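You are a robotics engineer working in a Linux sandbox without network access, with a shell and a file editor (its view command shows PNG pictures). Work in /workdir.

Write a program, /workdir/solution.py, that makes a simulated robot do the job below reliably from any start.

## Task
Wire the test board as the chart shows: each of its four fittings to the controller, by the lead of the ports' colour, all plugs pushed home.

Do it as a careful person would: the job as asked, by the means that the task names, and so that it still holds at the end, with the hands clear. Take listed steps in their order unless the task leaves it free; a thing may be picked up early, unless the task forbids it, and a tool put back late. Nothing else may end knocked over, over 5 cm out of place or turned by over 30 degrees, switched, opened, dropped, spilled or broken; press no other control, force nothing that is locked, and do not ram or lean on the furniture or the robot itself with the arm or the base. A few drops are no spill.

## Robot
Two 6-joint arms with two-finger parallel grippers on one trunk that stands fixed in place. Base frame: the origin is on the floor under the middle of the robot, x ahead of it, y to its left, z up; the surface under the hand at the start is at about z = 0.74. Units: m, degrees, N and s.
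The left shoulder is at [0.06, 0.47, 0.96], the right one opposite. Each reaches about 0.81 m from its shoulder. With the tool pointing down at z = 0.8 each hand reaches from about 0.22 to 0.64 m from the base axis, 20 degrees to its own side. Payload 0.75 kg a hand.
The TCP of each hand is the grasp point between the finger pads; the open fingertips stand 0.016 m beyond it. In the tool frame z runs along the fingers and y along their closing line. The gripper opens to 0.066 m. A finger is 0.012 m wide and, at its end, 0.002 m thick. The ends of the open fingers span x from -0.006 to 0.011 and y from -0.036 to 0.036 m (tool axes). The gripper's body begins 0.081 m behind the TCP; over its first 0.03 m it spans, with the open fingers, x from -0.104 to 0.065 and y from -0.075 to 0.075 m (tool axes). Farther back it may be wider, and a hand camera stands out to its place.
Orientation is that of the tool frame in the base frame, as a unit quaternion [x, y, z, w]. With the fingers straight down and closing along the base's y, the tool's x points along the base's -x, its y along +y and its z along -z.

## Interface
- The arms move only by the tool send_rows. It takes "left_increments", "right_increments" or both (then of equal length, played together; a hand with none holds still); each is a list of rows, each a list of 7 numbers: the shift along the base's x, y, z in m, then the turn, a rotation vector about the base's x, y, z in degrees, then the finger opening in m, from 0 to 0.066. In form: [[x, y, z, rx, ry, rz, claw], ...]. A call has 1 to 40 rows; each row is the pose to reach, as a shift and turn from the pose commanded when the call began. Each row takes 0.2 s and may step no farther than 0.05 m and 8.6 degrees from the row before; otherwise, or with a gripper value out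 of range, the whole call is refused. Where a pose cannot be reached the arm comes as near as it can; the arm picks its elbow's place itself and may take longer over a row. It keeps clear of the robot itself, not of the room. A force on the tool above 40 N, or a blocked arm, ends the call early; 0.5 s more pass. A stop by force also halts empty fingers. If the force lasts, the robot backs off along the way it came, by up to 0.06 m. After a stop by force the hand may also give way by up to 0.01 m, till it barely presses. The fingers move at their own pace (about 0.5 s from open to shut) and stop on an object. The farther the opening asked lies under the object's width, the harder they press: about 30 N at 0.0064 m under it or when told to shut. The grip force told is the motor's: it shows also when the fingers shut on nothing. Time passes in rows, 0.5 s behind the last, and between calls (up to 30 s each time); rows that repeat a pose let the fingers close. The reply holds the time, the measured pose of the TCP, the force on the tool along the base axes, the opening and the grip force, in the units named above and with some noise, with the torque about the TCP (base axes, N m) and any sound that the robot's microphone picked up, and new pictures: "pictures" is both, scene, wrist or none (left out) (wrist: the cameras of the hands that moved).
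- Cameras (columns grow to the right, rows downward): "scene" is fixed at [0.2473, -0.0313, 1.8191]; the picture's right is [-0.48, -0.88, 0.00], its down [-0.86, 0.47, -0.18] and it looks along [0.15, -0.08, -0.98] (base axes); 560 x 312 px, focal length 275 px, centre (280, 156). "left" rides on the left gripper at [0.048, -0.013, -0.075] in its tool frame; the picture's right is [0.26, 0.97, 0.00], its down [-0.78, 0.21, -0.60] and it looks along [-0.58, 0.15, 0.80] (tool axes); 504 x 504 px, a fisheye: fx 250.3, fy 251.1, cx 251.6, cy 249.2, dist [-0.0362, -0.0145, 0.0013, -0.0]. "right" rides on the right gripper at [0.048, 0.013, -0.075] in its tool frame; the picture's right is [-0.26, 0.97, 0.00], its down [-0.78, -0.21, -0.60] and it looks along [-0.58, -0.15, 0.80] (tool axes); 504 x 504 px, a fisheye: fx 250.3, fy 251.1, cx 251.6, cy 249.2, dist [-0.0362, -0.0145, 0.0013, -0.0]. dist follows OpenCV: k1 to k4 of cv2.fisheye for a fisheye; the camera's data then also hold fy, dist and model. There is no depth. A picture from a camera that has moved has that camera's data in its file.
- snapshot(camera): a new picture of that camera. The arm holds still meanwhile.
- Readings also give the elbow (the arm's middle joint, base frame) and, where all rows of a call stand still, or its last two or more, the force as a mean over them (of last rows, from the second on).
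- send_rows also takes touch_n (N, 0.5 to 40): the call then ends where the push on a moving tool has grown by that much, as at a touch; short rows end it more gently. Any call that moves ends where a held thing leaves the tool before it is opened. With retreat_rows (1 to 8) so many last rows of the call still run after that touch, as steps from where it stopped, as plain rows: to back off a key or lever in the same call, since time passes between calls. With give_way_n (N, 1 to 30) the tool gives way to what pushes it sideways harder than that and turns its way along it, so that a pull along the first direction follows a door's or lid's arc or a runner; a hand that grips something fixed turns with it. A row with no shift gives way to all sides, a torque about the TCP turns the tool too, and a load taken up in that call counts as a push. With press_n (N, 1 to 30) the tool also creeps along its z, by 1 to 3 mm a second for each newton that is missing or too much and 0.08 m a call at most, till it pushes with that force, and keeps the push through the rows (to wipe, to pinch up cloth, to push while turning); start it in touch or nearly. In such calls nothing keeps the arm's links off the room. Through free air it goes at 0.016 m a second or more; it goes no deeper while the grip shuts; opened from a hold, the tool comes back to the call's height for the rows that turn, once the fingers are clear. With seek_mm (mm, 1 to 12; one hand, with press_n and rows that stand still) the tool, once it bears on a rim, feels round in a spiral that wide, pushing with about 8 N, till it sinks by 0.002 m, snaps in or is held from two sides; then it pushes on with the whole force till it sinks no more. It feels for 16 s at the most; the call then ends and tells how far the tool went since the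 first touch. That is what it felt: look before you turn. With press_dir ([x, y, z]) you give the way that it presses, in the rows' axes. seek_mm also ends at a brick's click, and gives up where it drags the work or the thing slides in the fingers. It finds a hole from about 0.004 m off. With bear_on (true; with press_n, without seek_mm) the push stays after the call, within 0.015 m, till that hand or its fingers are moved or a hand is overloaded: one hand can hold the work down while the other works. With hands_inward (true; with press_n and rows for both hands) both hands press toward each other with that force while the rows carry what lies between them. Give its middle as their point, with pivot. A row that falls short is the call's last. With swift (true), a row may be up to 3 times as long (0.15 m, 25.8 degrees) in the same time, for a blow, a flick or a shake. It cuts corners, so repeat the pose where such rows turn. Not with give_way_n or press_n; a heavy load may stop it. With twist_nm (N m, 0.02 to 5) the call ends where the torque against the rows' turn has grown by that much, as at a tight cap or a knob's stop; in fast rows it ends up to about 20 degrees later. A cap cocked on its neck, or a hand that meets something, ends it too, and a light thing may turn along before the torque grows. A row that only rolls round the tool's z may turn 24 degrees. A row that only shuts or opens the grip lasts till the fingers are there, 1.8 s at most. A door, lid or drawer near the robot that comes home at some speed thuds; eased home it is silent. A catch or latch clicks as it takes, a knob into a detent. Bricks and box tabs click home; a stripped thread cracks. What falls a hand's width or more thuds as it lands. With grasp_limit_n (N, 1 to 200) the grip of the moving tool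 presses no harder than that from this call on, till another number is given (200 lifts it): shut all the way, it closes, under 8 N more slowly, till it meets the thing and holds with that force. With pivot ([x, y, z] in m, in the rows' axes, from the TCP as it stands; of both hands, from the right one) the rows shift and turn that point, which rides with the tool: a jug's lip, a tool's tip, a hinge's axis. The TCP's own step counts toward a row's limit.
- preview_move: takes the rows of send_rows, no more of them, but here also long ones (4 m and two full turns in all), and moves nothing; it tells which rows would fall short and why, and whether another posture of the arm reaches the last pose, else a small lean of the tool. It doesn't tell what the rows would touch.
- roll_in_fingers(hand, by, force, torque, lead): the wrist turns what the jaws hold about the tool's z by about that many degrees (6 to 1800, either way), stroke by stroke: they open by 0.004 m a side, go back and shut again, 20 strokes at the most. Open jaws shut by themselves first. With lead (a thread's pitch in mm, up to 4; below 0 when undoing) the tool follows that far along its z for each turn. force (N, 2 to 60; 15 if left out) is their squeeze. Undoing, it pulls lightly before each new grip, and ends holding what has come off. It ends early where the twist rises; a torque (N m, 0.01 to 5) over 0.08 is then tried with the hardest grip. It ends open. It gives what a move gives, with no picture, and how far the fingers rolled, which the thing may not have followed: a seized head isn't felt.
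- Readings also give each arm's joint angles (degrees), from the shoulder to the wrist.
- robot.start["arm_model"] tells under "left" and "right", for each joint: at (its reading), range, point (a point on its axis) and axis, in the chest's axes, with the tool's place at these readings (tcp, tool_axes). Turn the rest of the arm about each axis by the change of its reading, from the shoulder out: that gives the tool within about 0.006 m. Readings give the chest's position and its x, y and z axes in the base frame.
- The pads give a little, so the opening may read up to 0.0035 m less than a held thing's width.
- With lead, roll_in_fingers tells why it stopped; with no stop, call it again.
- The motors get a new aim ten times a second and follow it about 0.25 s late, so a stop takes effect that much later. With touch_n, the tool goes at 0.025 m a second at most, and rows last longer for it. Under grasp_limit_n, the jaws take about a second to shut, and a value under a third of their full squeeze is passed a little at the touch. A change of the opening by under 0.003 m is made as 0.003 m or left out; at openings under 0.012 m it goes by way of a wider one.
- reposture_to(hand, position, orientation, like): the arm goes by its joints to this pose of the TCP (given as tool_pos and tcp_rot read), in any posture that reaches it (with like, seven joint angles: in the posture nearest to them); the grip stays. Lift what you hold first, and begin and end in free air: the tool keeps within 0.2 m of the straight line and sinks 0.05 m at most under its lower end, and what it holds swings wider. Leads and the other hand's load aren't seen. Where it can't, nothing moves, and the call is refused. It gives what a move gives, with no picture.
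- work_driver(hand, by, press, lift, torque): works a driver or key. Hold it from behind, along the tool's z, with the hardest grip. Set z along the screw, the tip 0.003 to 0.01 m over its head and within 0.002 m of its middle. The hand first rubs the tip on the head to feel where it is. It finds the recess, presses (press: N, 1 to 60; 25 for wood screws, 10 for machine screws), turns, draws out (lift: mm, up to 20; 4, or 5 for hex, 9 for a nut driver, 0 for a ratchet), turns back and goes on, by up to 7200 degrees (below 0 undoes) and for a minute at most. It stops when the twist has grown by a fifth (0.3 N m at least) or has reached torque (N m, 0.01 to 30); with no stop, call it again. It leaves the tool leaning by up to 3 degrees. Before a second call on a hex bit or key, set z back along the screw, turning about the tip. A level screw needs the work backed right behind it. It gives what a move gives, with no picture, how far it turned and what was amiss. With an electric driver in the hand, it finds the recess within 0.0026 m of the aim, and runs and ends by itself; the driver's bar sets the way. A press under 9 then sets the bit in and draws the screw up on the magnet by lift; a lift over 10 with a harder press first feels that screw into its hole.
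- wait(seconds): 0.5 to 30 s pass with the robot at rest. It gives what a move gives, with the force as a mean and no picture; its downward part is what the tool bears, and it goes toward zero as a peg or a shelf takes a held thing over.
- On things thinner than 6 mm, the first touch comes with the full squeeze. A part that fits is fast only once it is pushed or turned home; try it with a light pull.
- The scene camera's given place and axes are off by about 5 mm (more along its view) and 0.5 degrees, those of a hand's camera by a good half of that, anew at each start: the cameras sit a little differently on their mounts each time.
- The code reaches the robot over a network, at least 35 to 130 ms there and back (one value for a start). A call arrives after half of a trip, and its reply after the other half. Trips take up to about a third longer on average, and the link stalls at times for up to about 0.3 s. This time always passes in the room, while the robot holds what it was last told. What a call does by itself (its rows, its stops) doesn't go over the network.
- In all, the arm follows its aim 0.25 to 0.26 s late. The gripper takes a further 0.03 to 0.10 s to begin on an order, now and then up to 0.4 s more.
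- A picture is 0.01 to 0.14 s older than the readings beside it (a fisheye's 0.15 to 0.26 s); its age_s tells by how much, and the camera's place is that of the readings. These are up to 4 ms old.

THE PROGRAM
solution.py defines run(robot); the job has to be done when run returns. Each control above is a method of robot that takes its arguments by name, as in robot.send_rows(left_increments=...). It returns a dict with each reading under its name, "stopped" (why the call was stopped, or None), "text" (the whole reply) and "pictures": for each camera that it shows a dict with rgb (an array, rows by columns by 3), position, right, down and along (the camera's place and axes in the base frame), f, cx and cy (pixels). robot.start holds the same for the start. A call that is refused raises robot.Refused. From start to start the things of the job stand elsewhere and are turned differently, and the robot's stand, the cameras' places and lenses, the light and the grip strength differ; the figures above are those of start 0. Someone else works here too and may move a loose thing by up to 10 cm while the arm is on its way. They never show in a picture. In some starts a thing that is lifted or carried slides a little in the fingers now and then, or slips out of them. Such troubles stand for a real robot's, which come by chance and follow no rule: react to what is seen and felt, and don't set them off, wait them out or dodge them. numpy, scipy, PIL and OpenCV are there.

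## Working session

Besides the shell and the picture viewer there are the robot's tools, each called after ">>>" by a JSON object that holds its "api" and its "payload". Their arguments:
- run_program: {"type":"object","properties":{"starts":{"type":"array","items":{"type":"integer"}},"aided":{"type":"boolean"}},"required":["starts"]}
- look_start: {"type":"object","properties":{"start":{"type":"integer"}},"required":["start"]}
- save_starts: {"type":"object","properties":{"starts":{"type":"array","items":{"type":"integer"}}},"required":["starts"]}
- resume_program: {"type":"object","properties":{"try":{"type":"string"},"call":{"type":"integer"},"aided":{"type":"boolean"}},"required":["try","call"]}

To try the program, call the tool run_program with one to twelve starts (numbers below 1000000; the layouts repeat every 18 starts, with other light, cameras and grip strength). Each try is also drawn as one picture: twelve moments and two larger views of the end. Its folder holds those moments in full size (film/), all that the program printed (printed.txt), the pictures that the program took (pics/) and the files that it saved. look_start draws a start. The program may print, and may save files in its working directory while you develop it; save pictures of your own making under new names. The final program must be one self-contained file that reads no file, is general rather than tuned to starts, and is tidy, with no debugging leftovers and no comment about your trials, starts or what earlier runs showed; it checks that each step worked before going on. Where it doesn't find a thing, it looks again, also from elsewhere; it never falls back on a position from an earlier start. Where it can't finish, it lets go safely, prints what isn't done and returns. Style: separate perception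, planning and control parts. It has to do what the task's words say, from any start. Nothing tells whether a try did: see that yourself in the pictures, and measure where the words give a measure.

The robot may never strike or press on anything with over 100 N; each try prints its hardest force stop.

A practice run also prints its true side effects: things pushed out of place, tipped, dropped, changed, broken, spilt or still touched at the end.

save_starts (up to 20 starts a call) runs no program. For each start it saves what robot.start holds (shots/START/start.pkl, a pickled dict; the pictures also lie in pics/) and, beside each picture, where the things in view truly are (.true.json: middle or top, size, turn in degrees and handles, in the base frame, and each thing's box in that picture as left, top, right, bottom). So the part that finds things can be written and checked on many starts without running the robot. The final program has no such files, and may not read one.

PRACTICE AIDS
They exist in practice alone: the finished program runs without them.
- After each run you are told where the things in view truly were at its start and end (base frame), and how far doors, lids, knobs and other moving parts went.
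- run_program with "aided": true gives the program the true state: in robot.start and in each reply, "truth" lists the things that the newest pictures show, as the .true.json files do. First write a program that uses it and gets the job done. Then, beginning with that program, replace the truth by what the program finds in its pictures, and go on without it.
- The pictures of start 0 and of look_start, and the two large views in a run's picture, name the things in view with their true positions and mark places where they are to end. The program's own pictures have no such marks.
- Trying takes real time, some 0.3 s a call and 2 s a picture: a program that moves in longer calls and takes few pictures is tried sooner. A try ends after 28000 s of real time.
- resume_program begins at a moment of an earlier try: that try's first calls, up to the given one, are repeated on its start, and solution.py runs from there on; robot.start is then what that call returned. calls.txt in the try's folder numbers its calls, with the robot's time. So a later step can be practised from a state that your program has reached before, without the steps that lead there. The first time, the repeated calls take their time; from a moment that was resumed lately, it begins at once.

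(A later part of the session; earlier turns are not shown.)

```bash
cd /workdir && cat src/c_cal.py src/d_plan.py
```

```text
# ---------------------------------------------------------------- perception: the board and the arms' errors

class ArmModel:
    """Where a hand and its camera truly are: the read joints have offsets, and the camera sits off its place."""

    SPREAD = np.array([1.5, 1, 1, 2.5, 2.5, 3.5] + [0.003] * 3 + [0.3] * 3)
    USUAL_JOINTS = np.array([40.0, 25, 75, 0, 55, 40])

    def __init__(self, start, side):
        self.chain = Kinematics(start, side)
        joints = np.array(start[f"{side}_joint angles"])[self.chain.used]
        picture = start["pictures"][side]
        camera = Pose(picture["position"], orthonormal(np.array([picture[k] for k in ("right", "down", "along")]).T))
        self.mount = self.chain.forward(joints)[0].inverse() @ camera
        self.error = np.zeros(12)

    def tool(self, joints):
        return self.chain.forward(joints + self.error[:6])[0]

    def camera(self, joints, error):
        return self.chain.forward(joints + error[:6])[0] @ self.mount @ Pose(error[6:9], turn(error[9:]))

    def joints_for(self, tool):
        """The joint readings that bring the tool truly to a pose in the usual posture, and whether they can be had."""
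        joints, reached = self.chain.inverse(tool, self.USUAL_JOINTS)
        if joints[4] < 0:
            flipped = np.r_[joints[:3], wrap(joints[3] + 180), -joints[4], wrap(joints[5] + 180)]
            joints, reached = self.chain.inverse(tool, flipped)
        joints = joints - self.error[:6]
        return joints, reached and np.all((joints > self.chain.low + 1) & (joints < self.chain.high - 1))


class Port:
    """A socket on the board, and what is known of the plug in it."""

    def __init__(self, colour, centre):
        self.colour, self.centre = colour, np.array(centre)
        self.plugged = False
        self.side, self.joints = None, None  # the arm that put the plug in, and its joints then
        self.standout = 0.0  # how far the plug looked to stand out when it had just snapped in
        self.failures = 0


class Board:
    """The row of ports. It is fitted to all the sightings so far, together with the errors of both arms."""

    def __init__(self, models):
        self.models = models
        self.heading = 0.0
        self.ports = []
        self.sightings = []

    @property
    def complete(self):
        return len(self.ports) == 2 * len(COLOURS)

    @property
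    def axis(self):
        """The way in which a plug goes in."""
        return frame(self.heading)[:, 0]

    def gap(self, points):
        """How far points lie in front of the ports' faces."""
        return (self.ports[0].centre - points) @ self.axis

    def seat(self, port, standoff=-PIN_LENGTH, roll=0.0):
        """The pose of a plug in line with a port, its tip so far in front of the face."""
        return Pose(port.centre - (PIN_TIP + standoff) * self.axis, frame(self.heading, 0, roll))

    def open_table(self, eye, colour, places):
        """Which places lie in front of the ports, and are not seen through a seated plug of that colour."""
        clear, rays = self.gap(places) > 0.005, unit(places - eye)
        for port in self.ports:
            if port.colour == colour and port.plugged:
                for point in self.seat(port).place([[-0.01, 0, 0], [0, 0, 0], [0.01, 0, 0]]):
                    clear &= np.linalg.norm(np.cross(rays, point - eye), axis=1) > 0.013
        return clear

    def record(self, side, joints, view):
        """Keeps the rings that a picture shows."""
        local = view.pose.inverse()
        rings = [(colour, local.place(centre)) for colour, centre in find_rings(view, self.heading)]
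        if rings:
            self.sightings.append((side, joints, rings))

    def _cameras(self, errors):
        return [self.models[side].camera(joints, errors[side]) for side, joints, _ in self.sightings]

    def _seen_rings(self):
        cameras = self._cameras({side: model.error for side, model in self.models.items()})
        return [(index, colour, local, cameras[index].place(local))
                for index, (_, _, rings) in enumerate(self.sightings) for colour, local in rings]

    def gather_ports(self):
        """Groups the rings seen into ports, at most two of a colour, from left to right."""
        self.ports = []
        seen = self._seen_rings()
        if not seen:
            return
        front = np.median([place[0] for *_, place in seen])
        for colour in COLOURS:
            places = np.array([p for _, c, _, p in seen if c == colour and abs(p[0] - front) < 0.07]).reshape(-1, 3)
            for _ in range(2):
                if len(places):
                    close = np.abs(places[:, None, 1] - places[:, 1]) < 0.045
                    group = close[np.argmax(close.sum(1))]
                    self.ports.append(Port(colour, np.median(places[group], axis=0)))
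                    places = places[np.abs(places[:, 1] - self.ports[-1].centre[1]) > 0.06]
        self.ports.sort(key=lambda port: -port.centre[1])

    def refine(self):
        """Fits the row of ports and the errors of both arms to all the rings seen so far."""
        matches = []
        for index, colour, local, place in self._seen_rings():
            gaps = [np.linalg.norm(port.centre - place) if port.colour == colour else 1 for port in self.ports]
            if min(gaps) < 0.055:
                matches.append((index, int(np.argmin(gaps)), local))
        views, ports, seen = (np.array(column) for column in zip(*matches))
        ranges = np.linalg.norm(seen, axis=1)

        def centres(x):
            along = x[27:]
            return np.c_[np.full(len(along), x[24]), along, np.full(len(along), x[26])] @ frame(x[25]).T

        def misfit(x):
            cameras = self._cameras({"left": x[:12], "right": x[12:24]})
            eyes, axes = np.array([c.p for c in cameras]), np.array([c.R for c in cameras])
            expected = np.einsum("ni,nij->nj", centres(x)[ports] - eyes[views], axes[views])
            return np.r_[250 * (unit(expected) - unit(seen)).ravel(),
                         (np.linalg.norm(expected, axis=1) - ranges) / (0.15 * ranges ** 2)]

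        local = np.array([port.centre for port in self.ports]) @ frame(self.heading)
        prior = np.r_[np.zeros(24), np.median(local[:, 0]), 0, PORT_Z, local[:, 1]]
        spread = np.r_[ArmModel.SPREAD, ArmModel.SPREAD, 0.05, 5, 0.001, np.full(len(local), 0.05)]
        x = robust_fit(misfit, prior, spread, (20, 6, 2, 0.8, 0.6))
        self.models["left"].error, self.models["right"].error, self.heading = x[:12], x[12:24], x[25]
        for port, centre in zip(self.ports, centres(x)):
            port.centre = centre

# ---------------------------------------------------------------- planning: grips and postures

TIP_HEIGHT = 0.0115  # the TCP stands this far above the middle of a plug when the fingertips touch the table
HAND_HULL = np.array([[x, y, -0.081] for x in (-0.104, 0.065) for y in (-0.075, 0.075)]
                     + [[0.065, y, -0.065] for y in (-0.03, 0.03)])
PITCHES = (10, 15, 20, 25, 30, 35, 40)
RELAY_PITCHES = (-10, 0, 10, 20, 30, 40)


class Grip:
    """How the hand stands to a plug or a cord that it takes: pitched forward, and a little rolled or swung."""

    def __init__(self, pitch, roll=0.0, swing=0.0):
        self.pitch, self.roll, self.swing = pitch, roll, swing

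    def tool(self, plug):
        R = frame(heading_of(plug.R[:, 0]) + self.swing, self.pitch, self.roll) @ TOOL_DOWN
        return Pose(plug.p + R[:, 2] * TIP_HEIGHT / R[2, 2], R)

    def held(self):
        """The plug in the tool's frame, once the shut fingers have squared it."""
        return Grip(self.pitch).tool(Pose(np.zeros(3), np.eye(3))).inverse()


def posture_cost(model, board, tool):
    """How awkward a pose is for an arm: stretched, with a straight wrist or close to things. inf: impossible."""
    hull = tool.place(HAND_HULL)
    room = min(np.min(np.maximum(board.gap(hull), hull[:, 2] - FITTINGS_TOP)), hull[:, 2].min() - TABLE_Z - 0.01)
    wrist = tool.p - 0.2 * tool.R[:, 2] - model.chain.points[1]
    if room < 0 or np.linalg.norm(wrist) > 0.62:
        return np.inf
    (_, shoulder, elbow, forearm, bend, spin), reached = model.joints_for(tool)
    if not reached or shoulder > 66 or elbow < 25 or bend < 14 or abs(forearm) > 95 or abs(spin) > 168:
        return np.inf
    excess = np.array([(shoulder - 50) / 8, (30 - bend) / 8, (abs(forearm) - 55) / 20, (0.012 - room) / 0.006])
    return np.sum(np.maximum(excess, 0) ** 2)


def best_grips(model, board, plug, pitches):
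    """For each pitch that can take the plug, the least cost and its grip."""
    grips = []
    leans = sorted(((roll / 6) ** 2 + (swing / 8) ** 2, roll, swing)
                   for roll in (0, -7, 7, -14, 14) for swing in (0, -12, 12))
    for pitch in pitches:
        best = (np.inf, None)
        for extra, roll, swing in leans:
            if extra < best[0]:
                grip = Grip(pitch, roll, swing)
                cost = extra + posture_cost(model, board, grip.tool(plug))
                if cost < best[0]:
                    best = (cost, grip)
        if best[1]:
            grips.append(best)
    return grips


def best_roll(model, board, port, held):
    """The least cost of seating a held plug, and the roll about its round pin that it takes."""
    best = (np.inf, 0.0)
    for roll in (0, -8, 8, -16, 16, -24, 24):
        extra = (roll / 14) ** 2
        if extra < best[0]:
            poses = [board.seat(port, standoff, roll) @ held.inverse() for standoff in (-PIN_LENGTH - 0.01, 0.03)]
            best = min(best, (extra + max(posture_cost(model, board, pose) for pose in poses), roll))
    return best


def plan_transfer(models, board, plug, port):
    """The least cost of bringing a plug to a port in one go, with the arm and the grip."""
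    best = (np.inf, None, None)
    for side, model in models.items():
        for cost, grip in best_grips(model, board, plug, PITCHES):
            cost += ((grip.pitch - 25) / 12) ** 2
            if cost < best[0]:
                cost += best_roll(model, board, port, grip.held())[0]
                if cost < best[0]:
                    best = (cost, side, grip)
    return best


def best_spot(model, board, held, spots):
    """The least cost of laying a held plug down, and the one of the rated spots that has it."""
    best = (np.inf, None)
    for cost, spot in spots:
        if cost < best[0]:
            cost += posture_cost(model, board, spot @ held.inverse())
            if cost < best[0]:
                best = (cost, spot)
    return best


def plan_relay(models, board, plug, spots):
    """The least cost of moving a plug to one of the rated spots, with the arm and the grip."""
    best = (np.inf, None, None)
    for side, model in models.items():
        for cost, grip in best_grips(model, board, plug, RELAY_PITCHES):
            cost += ((grip.pitch - 25) / 20) ** 2
            if cost < best[0]:
                cost += best_spot(model, board, grip.held(), spots)[0]
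                if cost < best[0]:
                    best = (cost, side, grip)
    return best


def plan_draw(model, board, holds):
    """The least cost of gripping a cord at one of the rated holds, with that hold and the grip."""
    best = (np.inf, None, None)
    for hindrance, hold in sorted(holds, key=lambda rated: rated[0]):
        if hindrance < best[0]:
            for cost, grip in best_grips(model, board, hold, RELAY_PITCHES):
                cost += hindrance + ((grip.pitch - 8) / 15) ** 2
                if cost < best[0]:
                    best = (cost, hold, grip)
    return best


# ---------------------------------------------------------------- planning: the order, and the cords

PLUG_LINE = np.array([[x, 0, 0] for x in (0.02, 0.01, 0, -0.01, -0.02)])
STIFF_LINE = np.array([[x, 0, 0] for x in np.arange(0.015, -0.06, -0.008)])  # a touch here levers a plug out
FINGER_TIPS = np.array([[x, y, 0] for x in (-0.025, -0.01, 0.005) for y in np.linspace(-0.018, 0.018, 5)])
FINGER_BACKS = np.array([[x, y, 0] for x in (-0.03, -0.018, -0.006) for y in np.linspace(-0.034, 0.034, 9)])
WINDING_COST = 4.0  # of two leads that end hooked into each other
MOST_FAILURES = 8  # after which a port is given up
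COVERED = 1.5  # from this cover on, a plug is not to be taken where it lies


def cord_course(ends):
    """Points along the likely course of a lead from one plug to the other, or of its start if only one is known."""
    if len(ends) < 2:
        return np.array([end.place([x, 0, 0]) for end in ends for x in np.arange(0.02, -0.1, -0.01)]).reshape(-1, 3)
    one, other = ends
    first, last = one.place([-0.026, 0, 0]), other.place([-0.026, 0, 0])
    t, bows = np.linspace(0, 1, 50)[:, None], np.arange(0.02, 0.4, 0.02)[:, None, None]
    courses = ((1 - t) ** 3 * first + 3 * (1 - t) ** 2 * t * (first - bows * one.R[:, 0])
               + 3 * (1 - t) * t ** 2 * (last - bows * other.R[:, 0]) + t ** 3 * last)
    course = courses[np.argmin(np.abs(length_of(courses) - CORD_LENGTH))]
    return np.vstack([one.place(PLUG_LINE), course, other.place(PLUG_LINE[::-1])])


def crowding(points, course, width=0.016):
    """1 where the course runs through the points as seen from above, falling off toward 0 beside them."""
    gaps = np.linalg.norm(points[:, None, :2] - course[:, :2], axis=-1)
    return np.exp(-(gaps.min(initial=1.0) / width) ** 2)


def twist(board, plug, other, port, other_port):
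    """1 or more where a plug is not on the same side of the lead's other plug as its port is of the other's."""
    sideways = frame(board.heading)[:, 1]
    apart = (plug.p - other.p) @ sideways * np.sign((port.centre - other_port.centre) @ sideways)
    return max((0.04 - apart) / 0.04, 0)


def cramped(board, hold):
    """Up to 1 where the backs of fingers that take something lying there would touch the board."""
    return np.clip((0.014 - board.gap(hold.place(FINGER_BACKS)).min()) / 0.008, 0, 1)


class Lead:
    """One state of a lead: its loose plugs, the ports it is in and those still free, each from left to right."""

    def __init__(self, board, loose, taken, free):
        self.board, self.loose, self.taken, self.free = board, loose, taken, free
        self.ends = [board.seat(port) for port in taken] + loose
        self.course = cord_course(self.ends)
        self.stiff = np.array([board.seat(port).place(STIFF_LINE) for port in taken]).reshape(-1, 3)
        self.steps = {(plug, port): Lead(board, [p for p in loose if p is not plug], taken + [port],
                                         [p for p in free if p is not port])
                      for plug in loose for port in [self.port_for(plug)]}

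    @classmethod
    def of(cls, board, loose, colour):
        ports = [port for port in board.ports if port.colour == colour]
        return cls(board, sorted(loose[colour], key=lambda plug: -plug.p[1]),
                   [port for port in ports if port.plugged], [port for port in ports if not port.plugged])

    def port_for(self, plug):
        if len(self.loose) == len(self.free):
            return self.free[self.loose.index(plug)]
        return min(self.free, key=lambda port: np.linalg.norm(port.centre - plug.p))

    def spans(self, port=None):
        """Whether the lead is in at both ends with that port, or with any, between them."""
        return len(self.taken) == 2 and any(np.prod([end.centre[1] - other.centre[1] for end in self.taken]) < 0
                                            for other in ([port] if port else self.board.ports))

    def jostle(self, hold):
        """Up to 1 where the backs of fingers that take something lying there would touch a seated plug."""
        return crowding(hold.place(FINGER_BACKS), self.stiff, 0.01)

    def cover(self, plug):
        """How much this lead is in the way of fingers that take a lying plug, its own or another's."""
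        tips = plug.place(FINGER_TIPS)
        if not self.taken:
            return 0.0 if plug in self.ends else 0.5 * crowding(tips, self.course)
        course = self.course[:len(self.course) // 2] if plug in self.ends else self.course
        return 3 * max(crowding(tips, course), 1.5 * self.jostle(plug))

    @functools.cache
    def hindrance(self, plug, port):
        """How much this lead hinders bringing a plug, its own or another's, to a port."""
        seat = self.board.seat(port)
        cost = self.cover(plug)
        if plug not in self.ends:
            crossing = bool(self.taken) * crowding(seat.place(STIFF_LINE), self.course)
            return cost + 8 * self.spans(port) + self.spans() + crossing
        if len(self.loose) == 2:
            after = self.steps[plug, port]
            cost += (np.linalg.norm(seat.p - after.loose[0].p) / 0.24) ** 4
            cost += 4 * min(twist(self.board, seat, after.loose[0], port, after.free[0]), 1)
        return cost


class Tangle:
    """Two leads whose cords cross, with the signed count of the crossings at which each of them lies on top.

    A carried plug passes over everything, so it changes the count of its own lead alone. Once all four plugs
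    are in, either count tells how often the leads are wound round each other.
    """

    def __init__(self, cords, counts, strands):
        self.cords, self.counts = cords, counts
        self.strands = strands  # for each loose plug: its lead, the points of the cord that move with it, its seat

    @classmethod
    def of(cls, leads, cords, first_on_top):
        """From both cords as traced, and for each of their crossings whether the first cord is the upper one."""
        *places, signs = crossings(*cords)
        on_top = np.array([first_on_top, np.logical_not(first_on_top)], bool)
        strands = {}
        for k, (lead, cord) in enumerate(zip(leads, cords)):
            pinned = np.round(np.r_[places[k][~on_top[k]], len(cord) / 2]).astype(int)
            free = [np.arange(pinned.min() + 1, -1, -1), np.arange(pinned.max() - 2, len(cord))]
            strands |= {plug: (k, free[lead.ends.index(plug)], lead.board.seat(port)) for plug, port in lead.steps}
        return cls(cords, [signs[on_top[0]].sum(), -signs[on_top[1]].sum()], strands)

    def moved(self, plug, pose):
        """The tangle once one of its plugs has been carried to a pose."""
        k, points, _ = self.strands[plug]
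        cords, counts = [cord.copy() for cord in self.cords], list(self.counts)
        cords[k][points] = [*np.linspace(cords[k][points[0]], pose.place([-0.03, 0, 0]), len(points) - 1), pose.p]
        counts[k] = counts[1 - k] + crossings(cords[k], cords[1 - k])[2].sum()
        return Tangle(cords, counts, dict(self.strands))

    @functools.cache
    def plugged(self, plug):
        """The tangle once a plug has gone to its port."""
        if plug not in self.strands:
            return self
        after = self.moved(plug, self.strands[plug][2])
        del after.strands[plug]
        return after

    def cost(self):
        """The cost of the turns that the leads end with if their plugs go straight to the ports, in the best order."""
        least = np.inf if self.strands else WINDING_COST * self.counts[0] ** 2
        for plug in self.strands:
            least = least and min(least, self.plugged(plug).cost)
        return least

    def eased_by(self, plug, spot):
        """Whether moving a plug to a spot undoes a crossing."""
        return np.abs(self.moved(plug, spot).counts).sum() < np.abs(self.counts).sum()

    def spot_cost(self, plug, spot):
        """The cost of a spot that winds the leads further, or leaves it in doubt on which side a plug or cord lies."""
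        if plug not in self.strands:
            return 0.0
        k, points, _ = self.strands[plug]
        after = self.moved(plug, spot)
        strand, other = after.cords[k][points], self.cords[1 - k]
        slack = max(length_of(self.cords[k][points]) - length_of(strand), 0)
        return (3 * max(after.cost - self.cost, 0) + (slack / 0.05) ** 2
                + 4 * crowding(spot.place(FINGER_TIPS), other) + 6 * crowding(other[[0, 1, -2, -1]], strand, 0.02))


def rank_transfers(leads, tangles):
    """The (plug, port) that may come next, by the cost of the best whole order that begins with them."""

    def options(states, knots):
        for i, lead in enumerate(states):
            for (plug, port), after in lead.steps.items():
                cost = sum(other.hindrance(plug, port) for other in states)
                rest = least(states[:i] + (after,) + states[i + 1:], tuple(knot.plugged(plug) for knot in knots))
                yield cost + rest, plug, port

    @functools.cache
    def least(states, knots):
        return min([option[0] for option in options(states, knots)] or [sum(knot.cost for knot in knots)])

    ranked = sorted(options(tuple(leads), tangles), key=lambda option: option[0] + 2 * option[2].failures)
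    return [(plug, port) for _, plug, port in ranked if port.failures < MOST_FAILURES]


def resting(board, spot, partners):
    """How a plug comes to lie on a spot: its springy cord turns it away from the lead's other plug."""
    apart = sum((spot.p - end.p) @ frame(board.heading)[:, 1] for end in partners)
    return Pose(spot.p, frame(board.heading + 60 * np.tanh(apart / 0.2)))


def rate_spots(board, leads, plug, port, coming=None, least=0.0):
    """Places to move a plug to that is meant for a port, as (cost, pose); all more than least from where it lies.

    Good ones lie in the open with the leads as they are, as they are about to be (coming), and as they will end.
    """
    index = COLOURS.index(port.colour)
    own = (coming or leads)[index]
    others = {lead for states in (leads, coming or leads) for i, lead in enumerate(states) if i != index}
    partner = [end for end in own.ends if end is not plug][:1]
    other_port = [p for p in own.taken + own.free if p is not port][:1]
    finished = [Lead(board, [], lead.taken + lead.free, []) for i, lead in enumerate(leads) if i != index]
    weights = {lead: 2 for lead in others} | {lead: 0.7 for lead in finished if not lead.spans()}
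    weights[Lead(board, [], other_port, [])] = 2 if own.taken else 0.7
    lying = [(p, i != index) for i, lead in enumerate(leads) for p in lead.loose if p is not plug]
    turned = abs(wrap(heading_of(plug.R[:, 0]) - board.heading)) > 80
    spots = []
    for gap, aside, heading in itertools.product((0.065, 0.085, 0.11, 0.14), np.arange(-0.3, 0.301, 0.0125),
                                                 (0, -45, 45) if turned else (0,)):
        place = port.centre + frame(board.heading) @ [-gap, aside, 0]
        spot = Pose([*place[:2], LYING_Z], frame(board.heading + heading))
        cost = (aside / 0.25) ** 2 + (np.linalg.norm(spot.p - plug.p) / 0.2) ** 2 + ((gap - 0.08) / 0.06) ** 2
        cost += (heading / 25) ** 2 + sum((np.linalg.norm(spot.p - end.p) / 0.26) ** 6 for end in partner)
        cost += sum(3 * twist(board, spot, end, port, p) for end, p in zip(partner, other_port))
        if cost < 12 and np.linalg.norm(spot.p - plug.p) > least:
            laid = resting(board, spot, partner)
            course, tips = cord_course([laid] + partner), np.vstack([spot.place(FINGER_TIPS), laid.place(FINGER_TIPS)])
            cost += sum(weight * lead.cover(laid) for lead, weight in weights.items())
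            for other, foreign in lying:
                cost += 8 * crowding(tips, other.place(PLUG_LINE))
                cost += 4 * foreign * crowding(other.place(FINGER_TIPS), course)
            spots.append((cost, spot))
    return sorted(spots, key=lambda rated: rated[0])


class Move:
    """One taking of a plug: to its port or, if spots are given, to the best of them."""

    def __init__(self, plug, port, cost, side, grip, spots=None):
        self.plug, self.port, self.cost, self.side, self.grip, self.spots = plug, port, cost, side, grip, spots


def next_move(models, board, leads, tangles, may_relay):
    """The best next move, or None.

    Before any plug goes in, one is moved aside if it is out of reach or about to be covered, or to unwind two leads.
    """

    def relay(plug, port, coming=None, knot=None):
        spots = [(cost, spot) for cost, spot in rate_spots(board, leads, plug, port, coming, 0.02)
                 if knot is None or knot.eased_by(plug, spot)]
        spots = [(cost + sum(tangle.spot_cost(plug, spot) for tangle in tangles), spot) for cost, spot in spots[:80]]
        spots.sort(key=lambda rated: rated[0])
        move = Move(plug, port, *plan_relay(models, board, plug, spots), spots)
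        return move if move.side else None

    def cover(plug, states):
        return sum(lead.cover(plug) for lead in states)

    def frees(move, states):
        """Whether a relay brings its plug into the open."""
        spot = best_spot(models[move.side], board, move.grip.held(), move.spots)[1]
        own = states[COLOURS.index(move.port.colour)]
        laid = resting(board, spot, [end for end in own.ends if end is not move.plug])
        return cover(laid, [lead for lead in states if lead is not own]) < COVERED

    for knot in tangles:
        if knot.cost:
            moves = [relay(plug, port, knot=knot) for lead in leads for plug, port in lead.steps
                     if plug in knot.strands and may_relay(port.colour, plug)]
            move = min(filter(None, moves), key=lambda move: move.cost, default=None)
            if move and move.cost < 16:
                return move
    for plug, port in rank_transfers(leads, tangles):
        move = Move(plug, port, *plan_transfer(models, board, plug, port))
        if not move.side or may_relay(port.colour, plug) and move.cost > 12:
            aside = relay(plug, port)
            if aside and aside.cost < move.cost - 5:
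                return aside
        if not move.side:
            continue
        after = [lead.steps.get((plug, port), lead) for lead in leads]
        for colour, lead in zip(COLOURS, after):
            for other in lead.loose:
                if may_relay(colour, other) and cover(other, leads) < COVERED < cover(other, after):
                    aside = relay(other, lead.port_for(other), after)
                    if aside and aside.cost < 12 and frees(aside, after):
                        return aside
        return move
    return None



# ---------------------------------------------------------------- planning: where to look from

VIEW_Z, OVERVIEW_Z = TABLE_Z + 0.12, TABLE_Z + 0.23


def within_reach(model, tool):
    """The pose, drawn toward the shoulder if the arm would otherwise be stretched."""
    inward = unit((model.chain.points[1] - tool.p) * [1, 1, 0])
    for shift in np.arange(0, 0.1, 0.01):
        joints, reached = model.joints_for(tool.shifted(shift * inward))
        if reached and joints[2] > 20:
            return tool.shifted(shift * inward)
    return tool


def viewpoint(model, board, place):
    """The cost and the pose from which an arm best looks down at a place."""
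    poses = []
    for gap, pitch in itertools.product((0.075, 0.095, 0.115), range(10, 41, 5)):
        tool = Pose([*(place - gap * board.axis)[:2], VIEW_Z], frame(board.heading, pitch) @ TOOL_DOWN)
        poses.append((min(posture_cost(model, board, tool), 1000) + (pitch / 15) ** 2 + 100 * gap, tool))
    return min(poses, key=lambda rated: rated[0])


def overview(model, points):
    """The pose from which a hand's camera has all the points in sight."""
    middle = (points.min(0) + points.max(0)) / 2
    return within_reach(model, Pose([middle[0] + 0.045, middle[1], OVERVIEW_Z], TOOL_DOWN))
```

```bash
cd /workdir && cat src/e_arm.py src/z_dev.py; cat release.py
```

```text
# ---------------------------------------------------------------- control

class Setback(Exception):
    """A step did not work; the job goes on from a fresh look."""


class Arm:
    """Moves one hand to true poses, making up for the friction and the give of its joints."""

    FRICTION = np.array([0.3, 0.72, 0.5, 0.17, 0.15, 0.2])  # degrees by which a moving joint trails its command
    STIFFNESS = np.array([75, 210, 225, 50, 80, 30])  # N m per radian

    def __init__(self, robot, side):
        self.robot, self.side = robot, side
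        self.sign = 1 if side == "left" else -1
        self.model = ArmModel(robot.start, side)
        self.lag = np.zeros(6)  # by how much the commanded joints lead the read ones
        self.popped = False  # whether a plug was heard coming out
        self._read(robot.start)
        self.opening = min(self.width, 0.066)

    def _read(self, reply):
        joints = np.array(reply[f"{self.side}_joint angles"])[self.model.chain.used]
        tool, slope = self.model.chain.forward(joints)
        shift = np.radians(slope[:3])
        rounding = np.linalg.solve(shift @ shift.T + 1e-5 * np.eye(3), reply[f"{self.side}_tool_pos"] - tool.p)
        self.joints = joints + shift.T @ rounding
        self.width = reply[f"{self.side}_width"]
        self.heard = str(reply.get("heard") or "")
        self.stopped = reply["stopped"]
        self.popped = self.popped or "pop" in self.heard

    @property
    def tool(self):
        return self.model.tool(self.joints)

    def _call(self, control, **arguments):
        try:
            self._read(control(**arguments))
        except self.robot.Refused as refusal:
            raise Setback(f"the {self.side} hand was refused a move: {refusal}") from None

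    def _command(self, last, path=(), holds=1):
        """Commands the poses of the path and then the joints given, in rows that are short enough."""
        command = self.model.chain.forward(self.joints + self.lag)[0]
        rows = [np.zeros(6)]
        for pose in [*path, self.model.chain.forward(last)[0]]:
            row = np.r_[pose.p - command.p, turn_of(pose.R @ command.R.T)]
            step = row - rows[-1]
            parts = int(max(np.linalg.norm(step[:3]) / 0.04, np.linalg.norm(step[3:]) / 7.5)) + 1
            rows += list(np.linspace(rows[-1], row, parts + 1)[1:])
        rows = [[*map(float, row), float(self.opening)] for row in rows[1:] + rows[-1:] * holds]
        self._call(self.robot.send_rows, **{f"{self.side}_increments": rows})
        self.lag = np.zeros(6) if self.stopped else last - self.joints

    def _target(self, goal):
        joints, reached = self.model.joints_for(goal)
        if not reached:
            raise Setback(f"the {self.side} hand does not reach {goal.p.round(3)}")
        return joints

    def move(self, goal, step=0.03, touching=False):
        """Goes straight to a pose; touching tells that the hand may meet something on the way."""
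        chain, target, before = self.model.chain, self._target(goal), self.joints
        way = np.clip((target - before) / 0.06, -1, 1)
        lag = self.FRICTION * way + 0.5 * (1 - np.abs(way)) * np.clip(self.lag, -self.FRICTION, self.FRICTION)
        first, last = before + lag, target + lag
        coarse = [chain.forward(joints)[0] for joints in np.linspace(first, last, 9)]
        fastest = 8 * max(np.linalg.norm(turn_of(b.R @ a.R.T)) for a, b in zip(coarse, coarse[1:]))
        count = int(np.clip(np.ceil(max(np.linalg.norm(coarse[-1].p - coarse[0].p) / step, fastest / 6)), 2, 36))
        path = [Pose(place, chain.forward(joints)[0].R) for place, joints
                in zip(np.linspace(coarse[0].p, coarse[-1].p, count + 1), np.linspace(first, last, count + 1))]
        self._command(last, path[1:-1])
        if self.stopped:
            raise Setback(f"the {self.side} hand was stopped: {self.stopped}")
        if np.abs(self.lag).max() > 20:
            self.reposture(goal)
        elif not touching:
            moved = self.joints - before
            self.lag = np.where(np.abs(moved) > 0.2, 0.3 * self.lag + 0.7 * self.FRICTION * np.sign(moved), self.lag)
            self.lag = np.clip(self.lag, -1.2 * self.FRICTION, 1.2 * self.FRICTION)

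    def settle(self, goal, tolerance, **options):
        """Goes to a pose in free air and corrects until the readings agree."""
        for _ in range(3):
            self.move(goal, **options)
            miss = np.linalg.norm(self.tool.p - goal.p)
            note("settle", miss, _)
            if miss > 0.011:
                raise Setback(f"something is in the way of the {self.side} hand")
            if miss < tolerance:
                break

    def lift(self, height):
        """Goes straight up, as far as the arm can follow."""
        rows = [[0, 0, float(z), 0, 0, 0, float(self.opening)] for z in np.linspace(0, height, 8)]
        self._call(self.robot.send_rows, **{f"{self.side}_increments": rows})
        self.lag = np.zeros(6)

    def reposture(self, goal):
        """Goes to a pose in free air by the joints, which brings a flipped wrist back to the usual posture."""
        target = self._target(goal)
        read = self.model.chain.forward(target)[0]
        like = np.zeros(7)
        like[self.model.chain.used] = target
        self._call(self.robot.reposture_to, hand=self.side, position=read.p.tolist(),
                   orientation=Rotation.from_matrix(read.R).as_quat().tolist(), like=like.tolist())
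        self.lag = np.clip(target - self.joints, -self.FRICTION, self.FRICTION)

    def lean(self, goal, point, axis, force):
        """Aims at a pose, with the joints leading by what it takes to push along the axis at that point."""
        target = self._target(goal)
        slope = self.model.chain.forward(target + self.model.error[:6])[1]
        way = np.clip(np.linalg.solve(slope, np.r_[axis, 0, 0, 0]) / 0.3, -1, 1)
        torque = slope.T @ np.r_[axis, np.cross(point - goal.p, axis)] * force
        last = target + self.FRICTION * way + np.degrees(torque / self.STIFFNESS)
        self._command(last, [self.model.chain.forward((self.joints + self.lag + last) / 2)[0]])

    def relax(self):
        """Takes the command back to where the hand stands, so that it no longer pushes."""
        path = [self.model.chain.forward(self.joints + share * self.lag)[0] for share in (0.6, 0.3)]
        self._command(self.joints, path)

    def fingers(self, opening):
        self.opening = opening
        self._command(self.joints + self.lag, holds=3)

    def look(self):
        picture = self.robot.snapshot(camera=self.side)["pictures"][self.side]
        return View(picture, self.model.camera(self.joints, self.model.error))



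import pickle as _pk
np.set_printoptions(precision=3, suppress=True, linewidth=200)
_LOG = []; _ST = {}
def note(tag, *a, arm=None, colour=None, plug=None, view=None, hole=None, prior=None, job=None):
    extra = ''
    rec = dict(tag=tag, a=a, n=_ST['n'])
    if plug is not None:
        rec.update(side=arm.side, colour=colour, plug=(plug.p, plug.R), tool=(arm.tool.p, arm.tool.R), truth=_ST.get('truth'), joints=arm.joints)
        T = [t for t in _ST.get('truth') or [] if t['name'] == colour + ' plug']
        if T:
            t = min(T, key=lambda t: np.linalg.norm(plug.p - t['centre']))
            extra = 'true %s yaw %s tilt %s est-true %s' % (t['centre'], t['yaw'] + 90, t['tilt'], ((plug.p - t['centre']) * 1000).round(1))
    if view is not None: rec.update(cam=(view.pose.p, view.pose.R), pic=_ST['pic'])
    if prior is not None: rec.update(prior=(prior.p, prior.R))
    if job is not None: rec.update(loose={c: [(p.p, p.R) for p in v] for c, v in job.loose.items()}, ports=[(p.colour, p.centre, p.plugged, p.failures) for p in job.board.ports], heading=job.board.heading, errors={s: m.error for s, m in job.models.items()}, relays=dict(job.relays))
    if hole is not None: rec.update(hole=hole)
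    _LOG.append(rec)
    _ST['out'].write(' '.join(['%d' % _ST['n'], tag] + [str(round(x, 4) if isinstance(x, float) else x) for x in a] + [extra]) + '\n'); _ST['out'].flush()
class _Spy:
    def __init__(s, robot): s.r = robot; s.start = robot.start; s.Refused = robot.Refused
    def __getattr__(s, name):
        def call(**kw):
            r = getattr(s.r, name)(**kw); _ST['n'] += 1
            if r.get('truth'): _ST['truth'] = r['truth']
            for p in r.get('pictures', {}).values(): _ST['pic'] = p
            _ST['calls'].append((name, kw, {k: v for k, v in r.items() if k not in ('pictures', 'text') and (k != 'truth' or name == 'snapshot')}))
            if 'pop' in str(r.get('heard')) or 'thud' in str(r.get('heard')): note('HEARD', r.get('heard'))
            return r
        return call
_run = run
def run(robot):
    _ST.update(n=0, out=open('notes.txt', 'w'), calls=[])
    _pk.dump(dict(robot.start), open('start.pkl', 'wb'))
    try:
        _run(_Spy(robot))
        T = [t for t in robot.snapshot(camera='scene').get('truth') or [] if t['name'].endswith('plug')]
        if T:
            m = np.median([t['centre'] for t in T], axis=0)
            note('END', len(T), ' '.join('%s%d,%d' % (t['name'][0], round((t['centre'][0] - m[0]) * 1000), round((t['centre'][2] - 0.779) * 1000)) for t in T if abs(t['centre'][0] - m[0]) > 0.0006 or abs(t['centre'][2] - 0.779) > 0.0016))
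    finally: _pk.dump((_LOG, _ST['calls']), open('log.pkl', 'wb'))
import ast,glob,re
files=['src/a_head.py','src/a_kin.py']+sorted(glob.glob('src/[b-f]_*.py'))
s='\n\n\n'.join(open(f).read().strip('\n') for f in files)+'\n'
L=s.split('\n'); drop=set()
for n in ast.walk(ast.parse(s)):
    if isinstance(n,ast.Expr) and isinstance(n.value,ast.Call) and getattr(n.value.func,'id','')=='note': drop|=set(range(n.lineno-1,n.end_lineno))
s='\n'.join(l for i,l in enumerate(L) if i not in drop)
s=re.sub(r'\n{4,}','\n\n\n',s)
s=re.sub(r'(# -{64} [^\n]*\n)\n(def |class )',r'\1\n\n\2',s)
T=ast.parse(s); open('solution.py','w').write(s)
for i,l in enumerate(s.split('\n')):
    if len(l)>120 or l!=l.rstrip(): print('long',i+1,len(l),l[:60])
names=[n.id for n in ast.walk(T) if isinstance(n,ast.Name) and isinstance(n.ctx,ast.Load)]+[n.attr for n in ast.walk(T) if isinstance(n,ast.Attribute) and isinstance(n.ctx,ast.Load)]
for n in ast.walk(T):
    if isinstance(n,(ast.FunctionDef,ast.ClassDef)) and n.name not in names and not n.name.startswith('__') and n.name!='run': print('unused def',n.name)
    if isinstance(n,ast.Attribute) and isinstance(n.ctx,ast.Store) and n.attr not in names: print('unused attr',n.attr)
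    if isinstance(n,ast.FunctionDef):
        loads={m.id for m in ast.walk(n) if isinstance(m,ast.Name) and isinstance(m.ctx,ast.Load)}
        for v in {m.id for m in ast.walk(n) if isinstance(m,ast.Name) and isinstance(m.ctx,ast.Store)}|{a.arg for a in n.args.args}:
            if v not in loads and v not in ('_','self'): print('unused local',n.name,v)
for n in T.body:
    if isinstance(n,ast.Assign):
        for m in ast.walk(n.targets[0]):
            if isinstance(m,ast.Name) and m.id not in names: print('unused const',m.id)
print(len(s.split('\n')),'lines', 'note(' in s)
```

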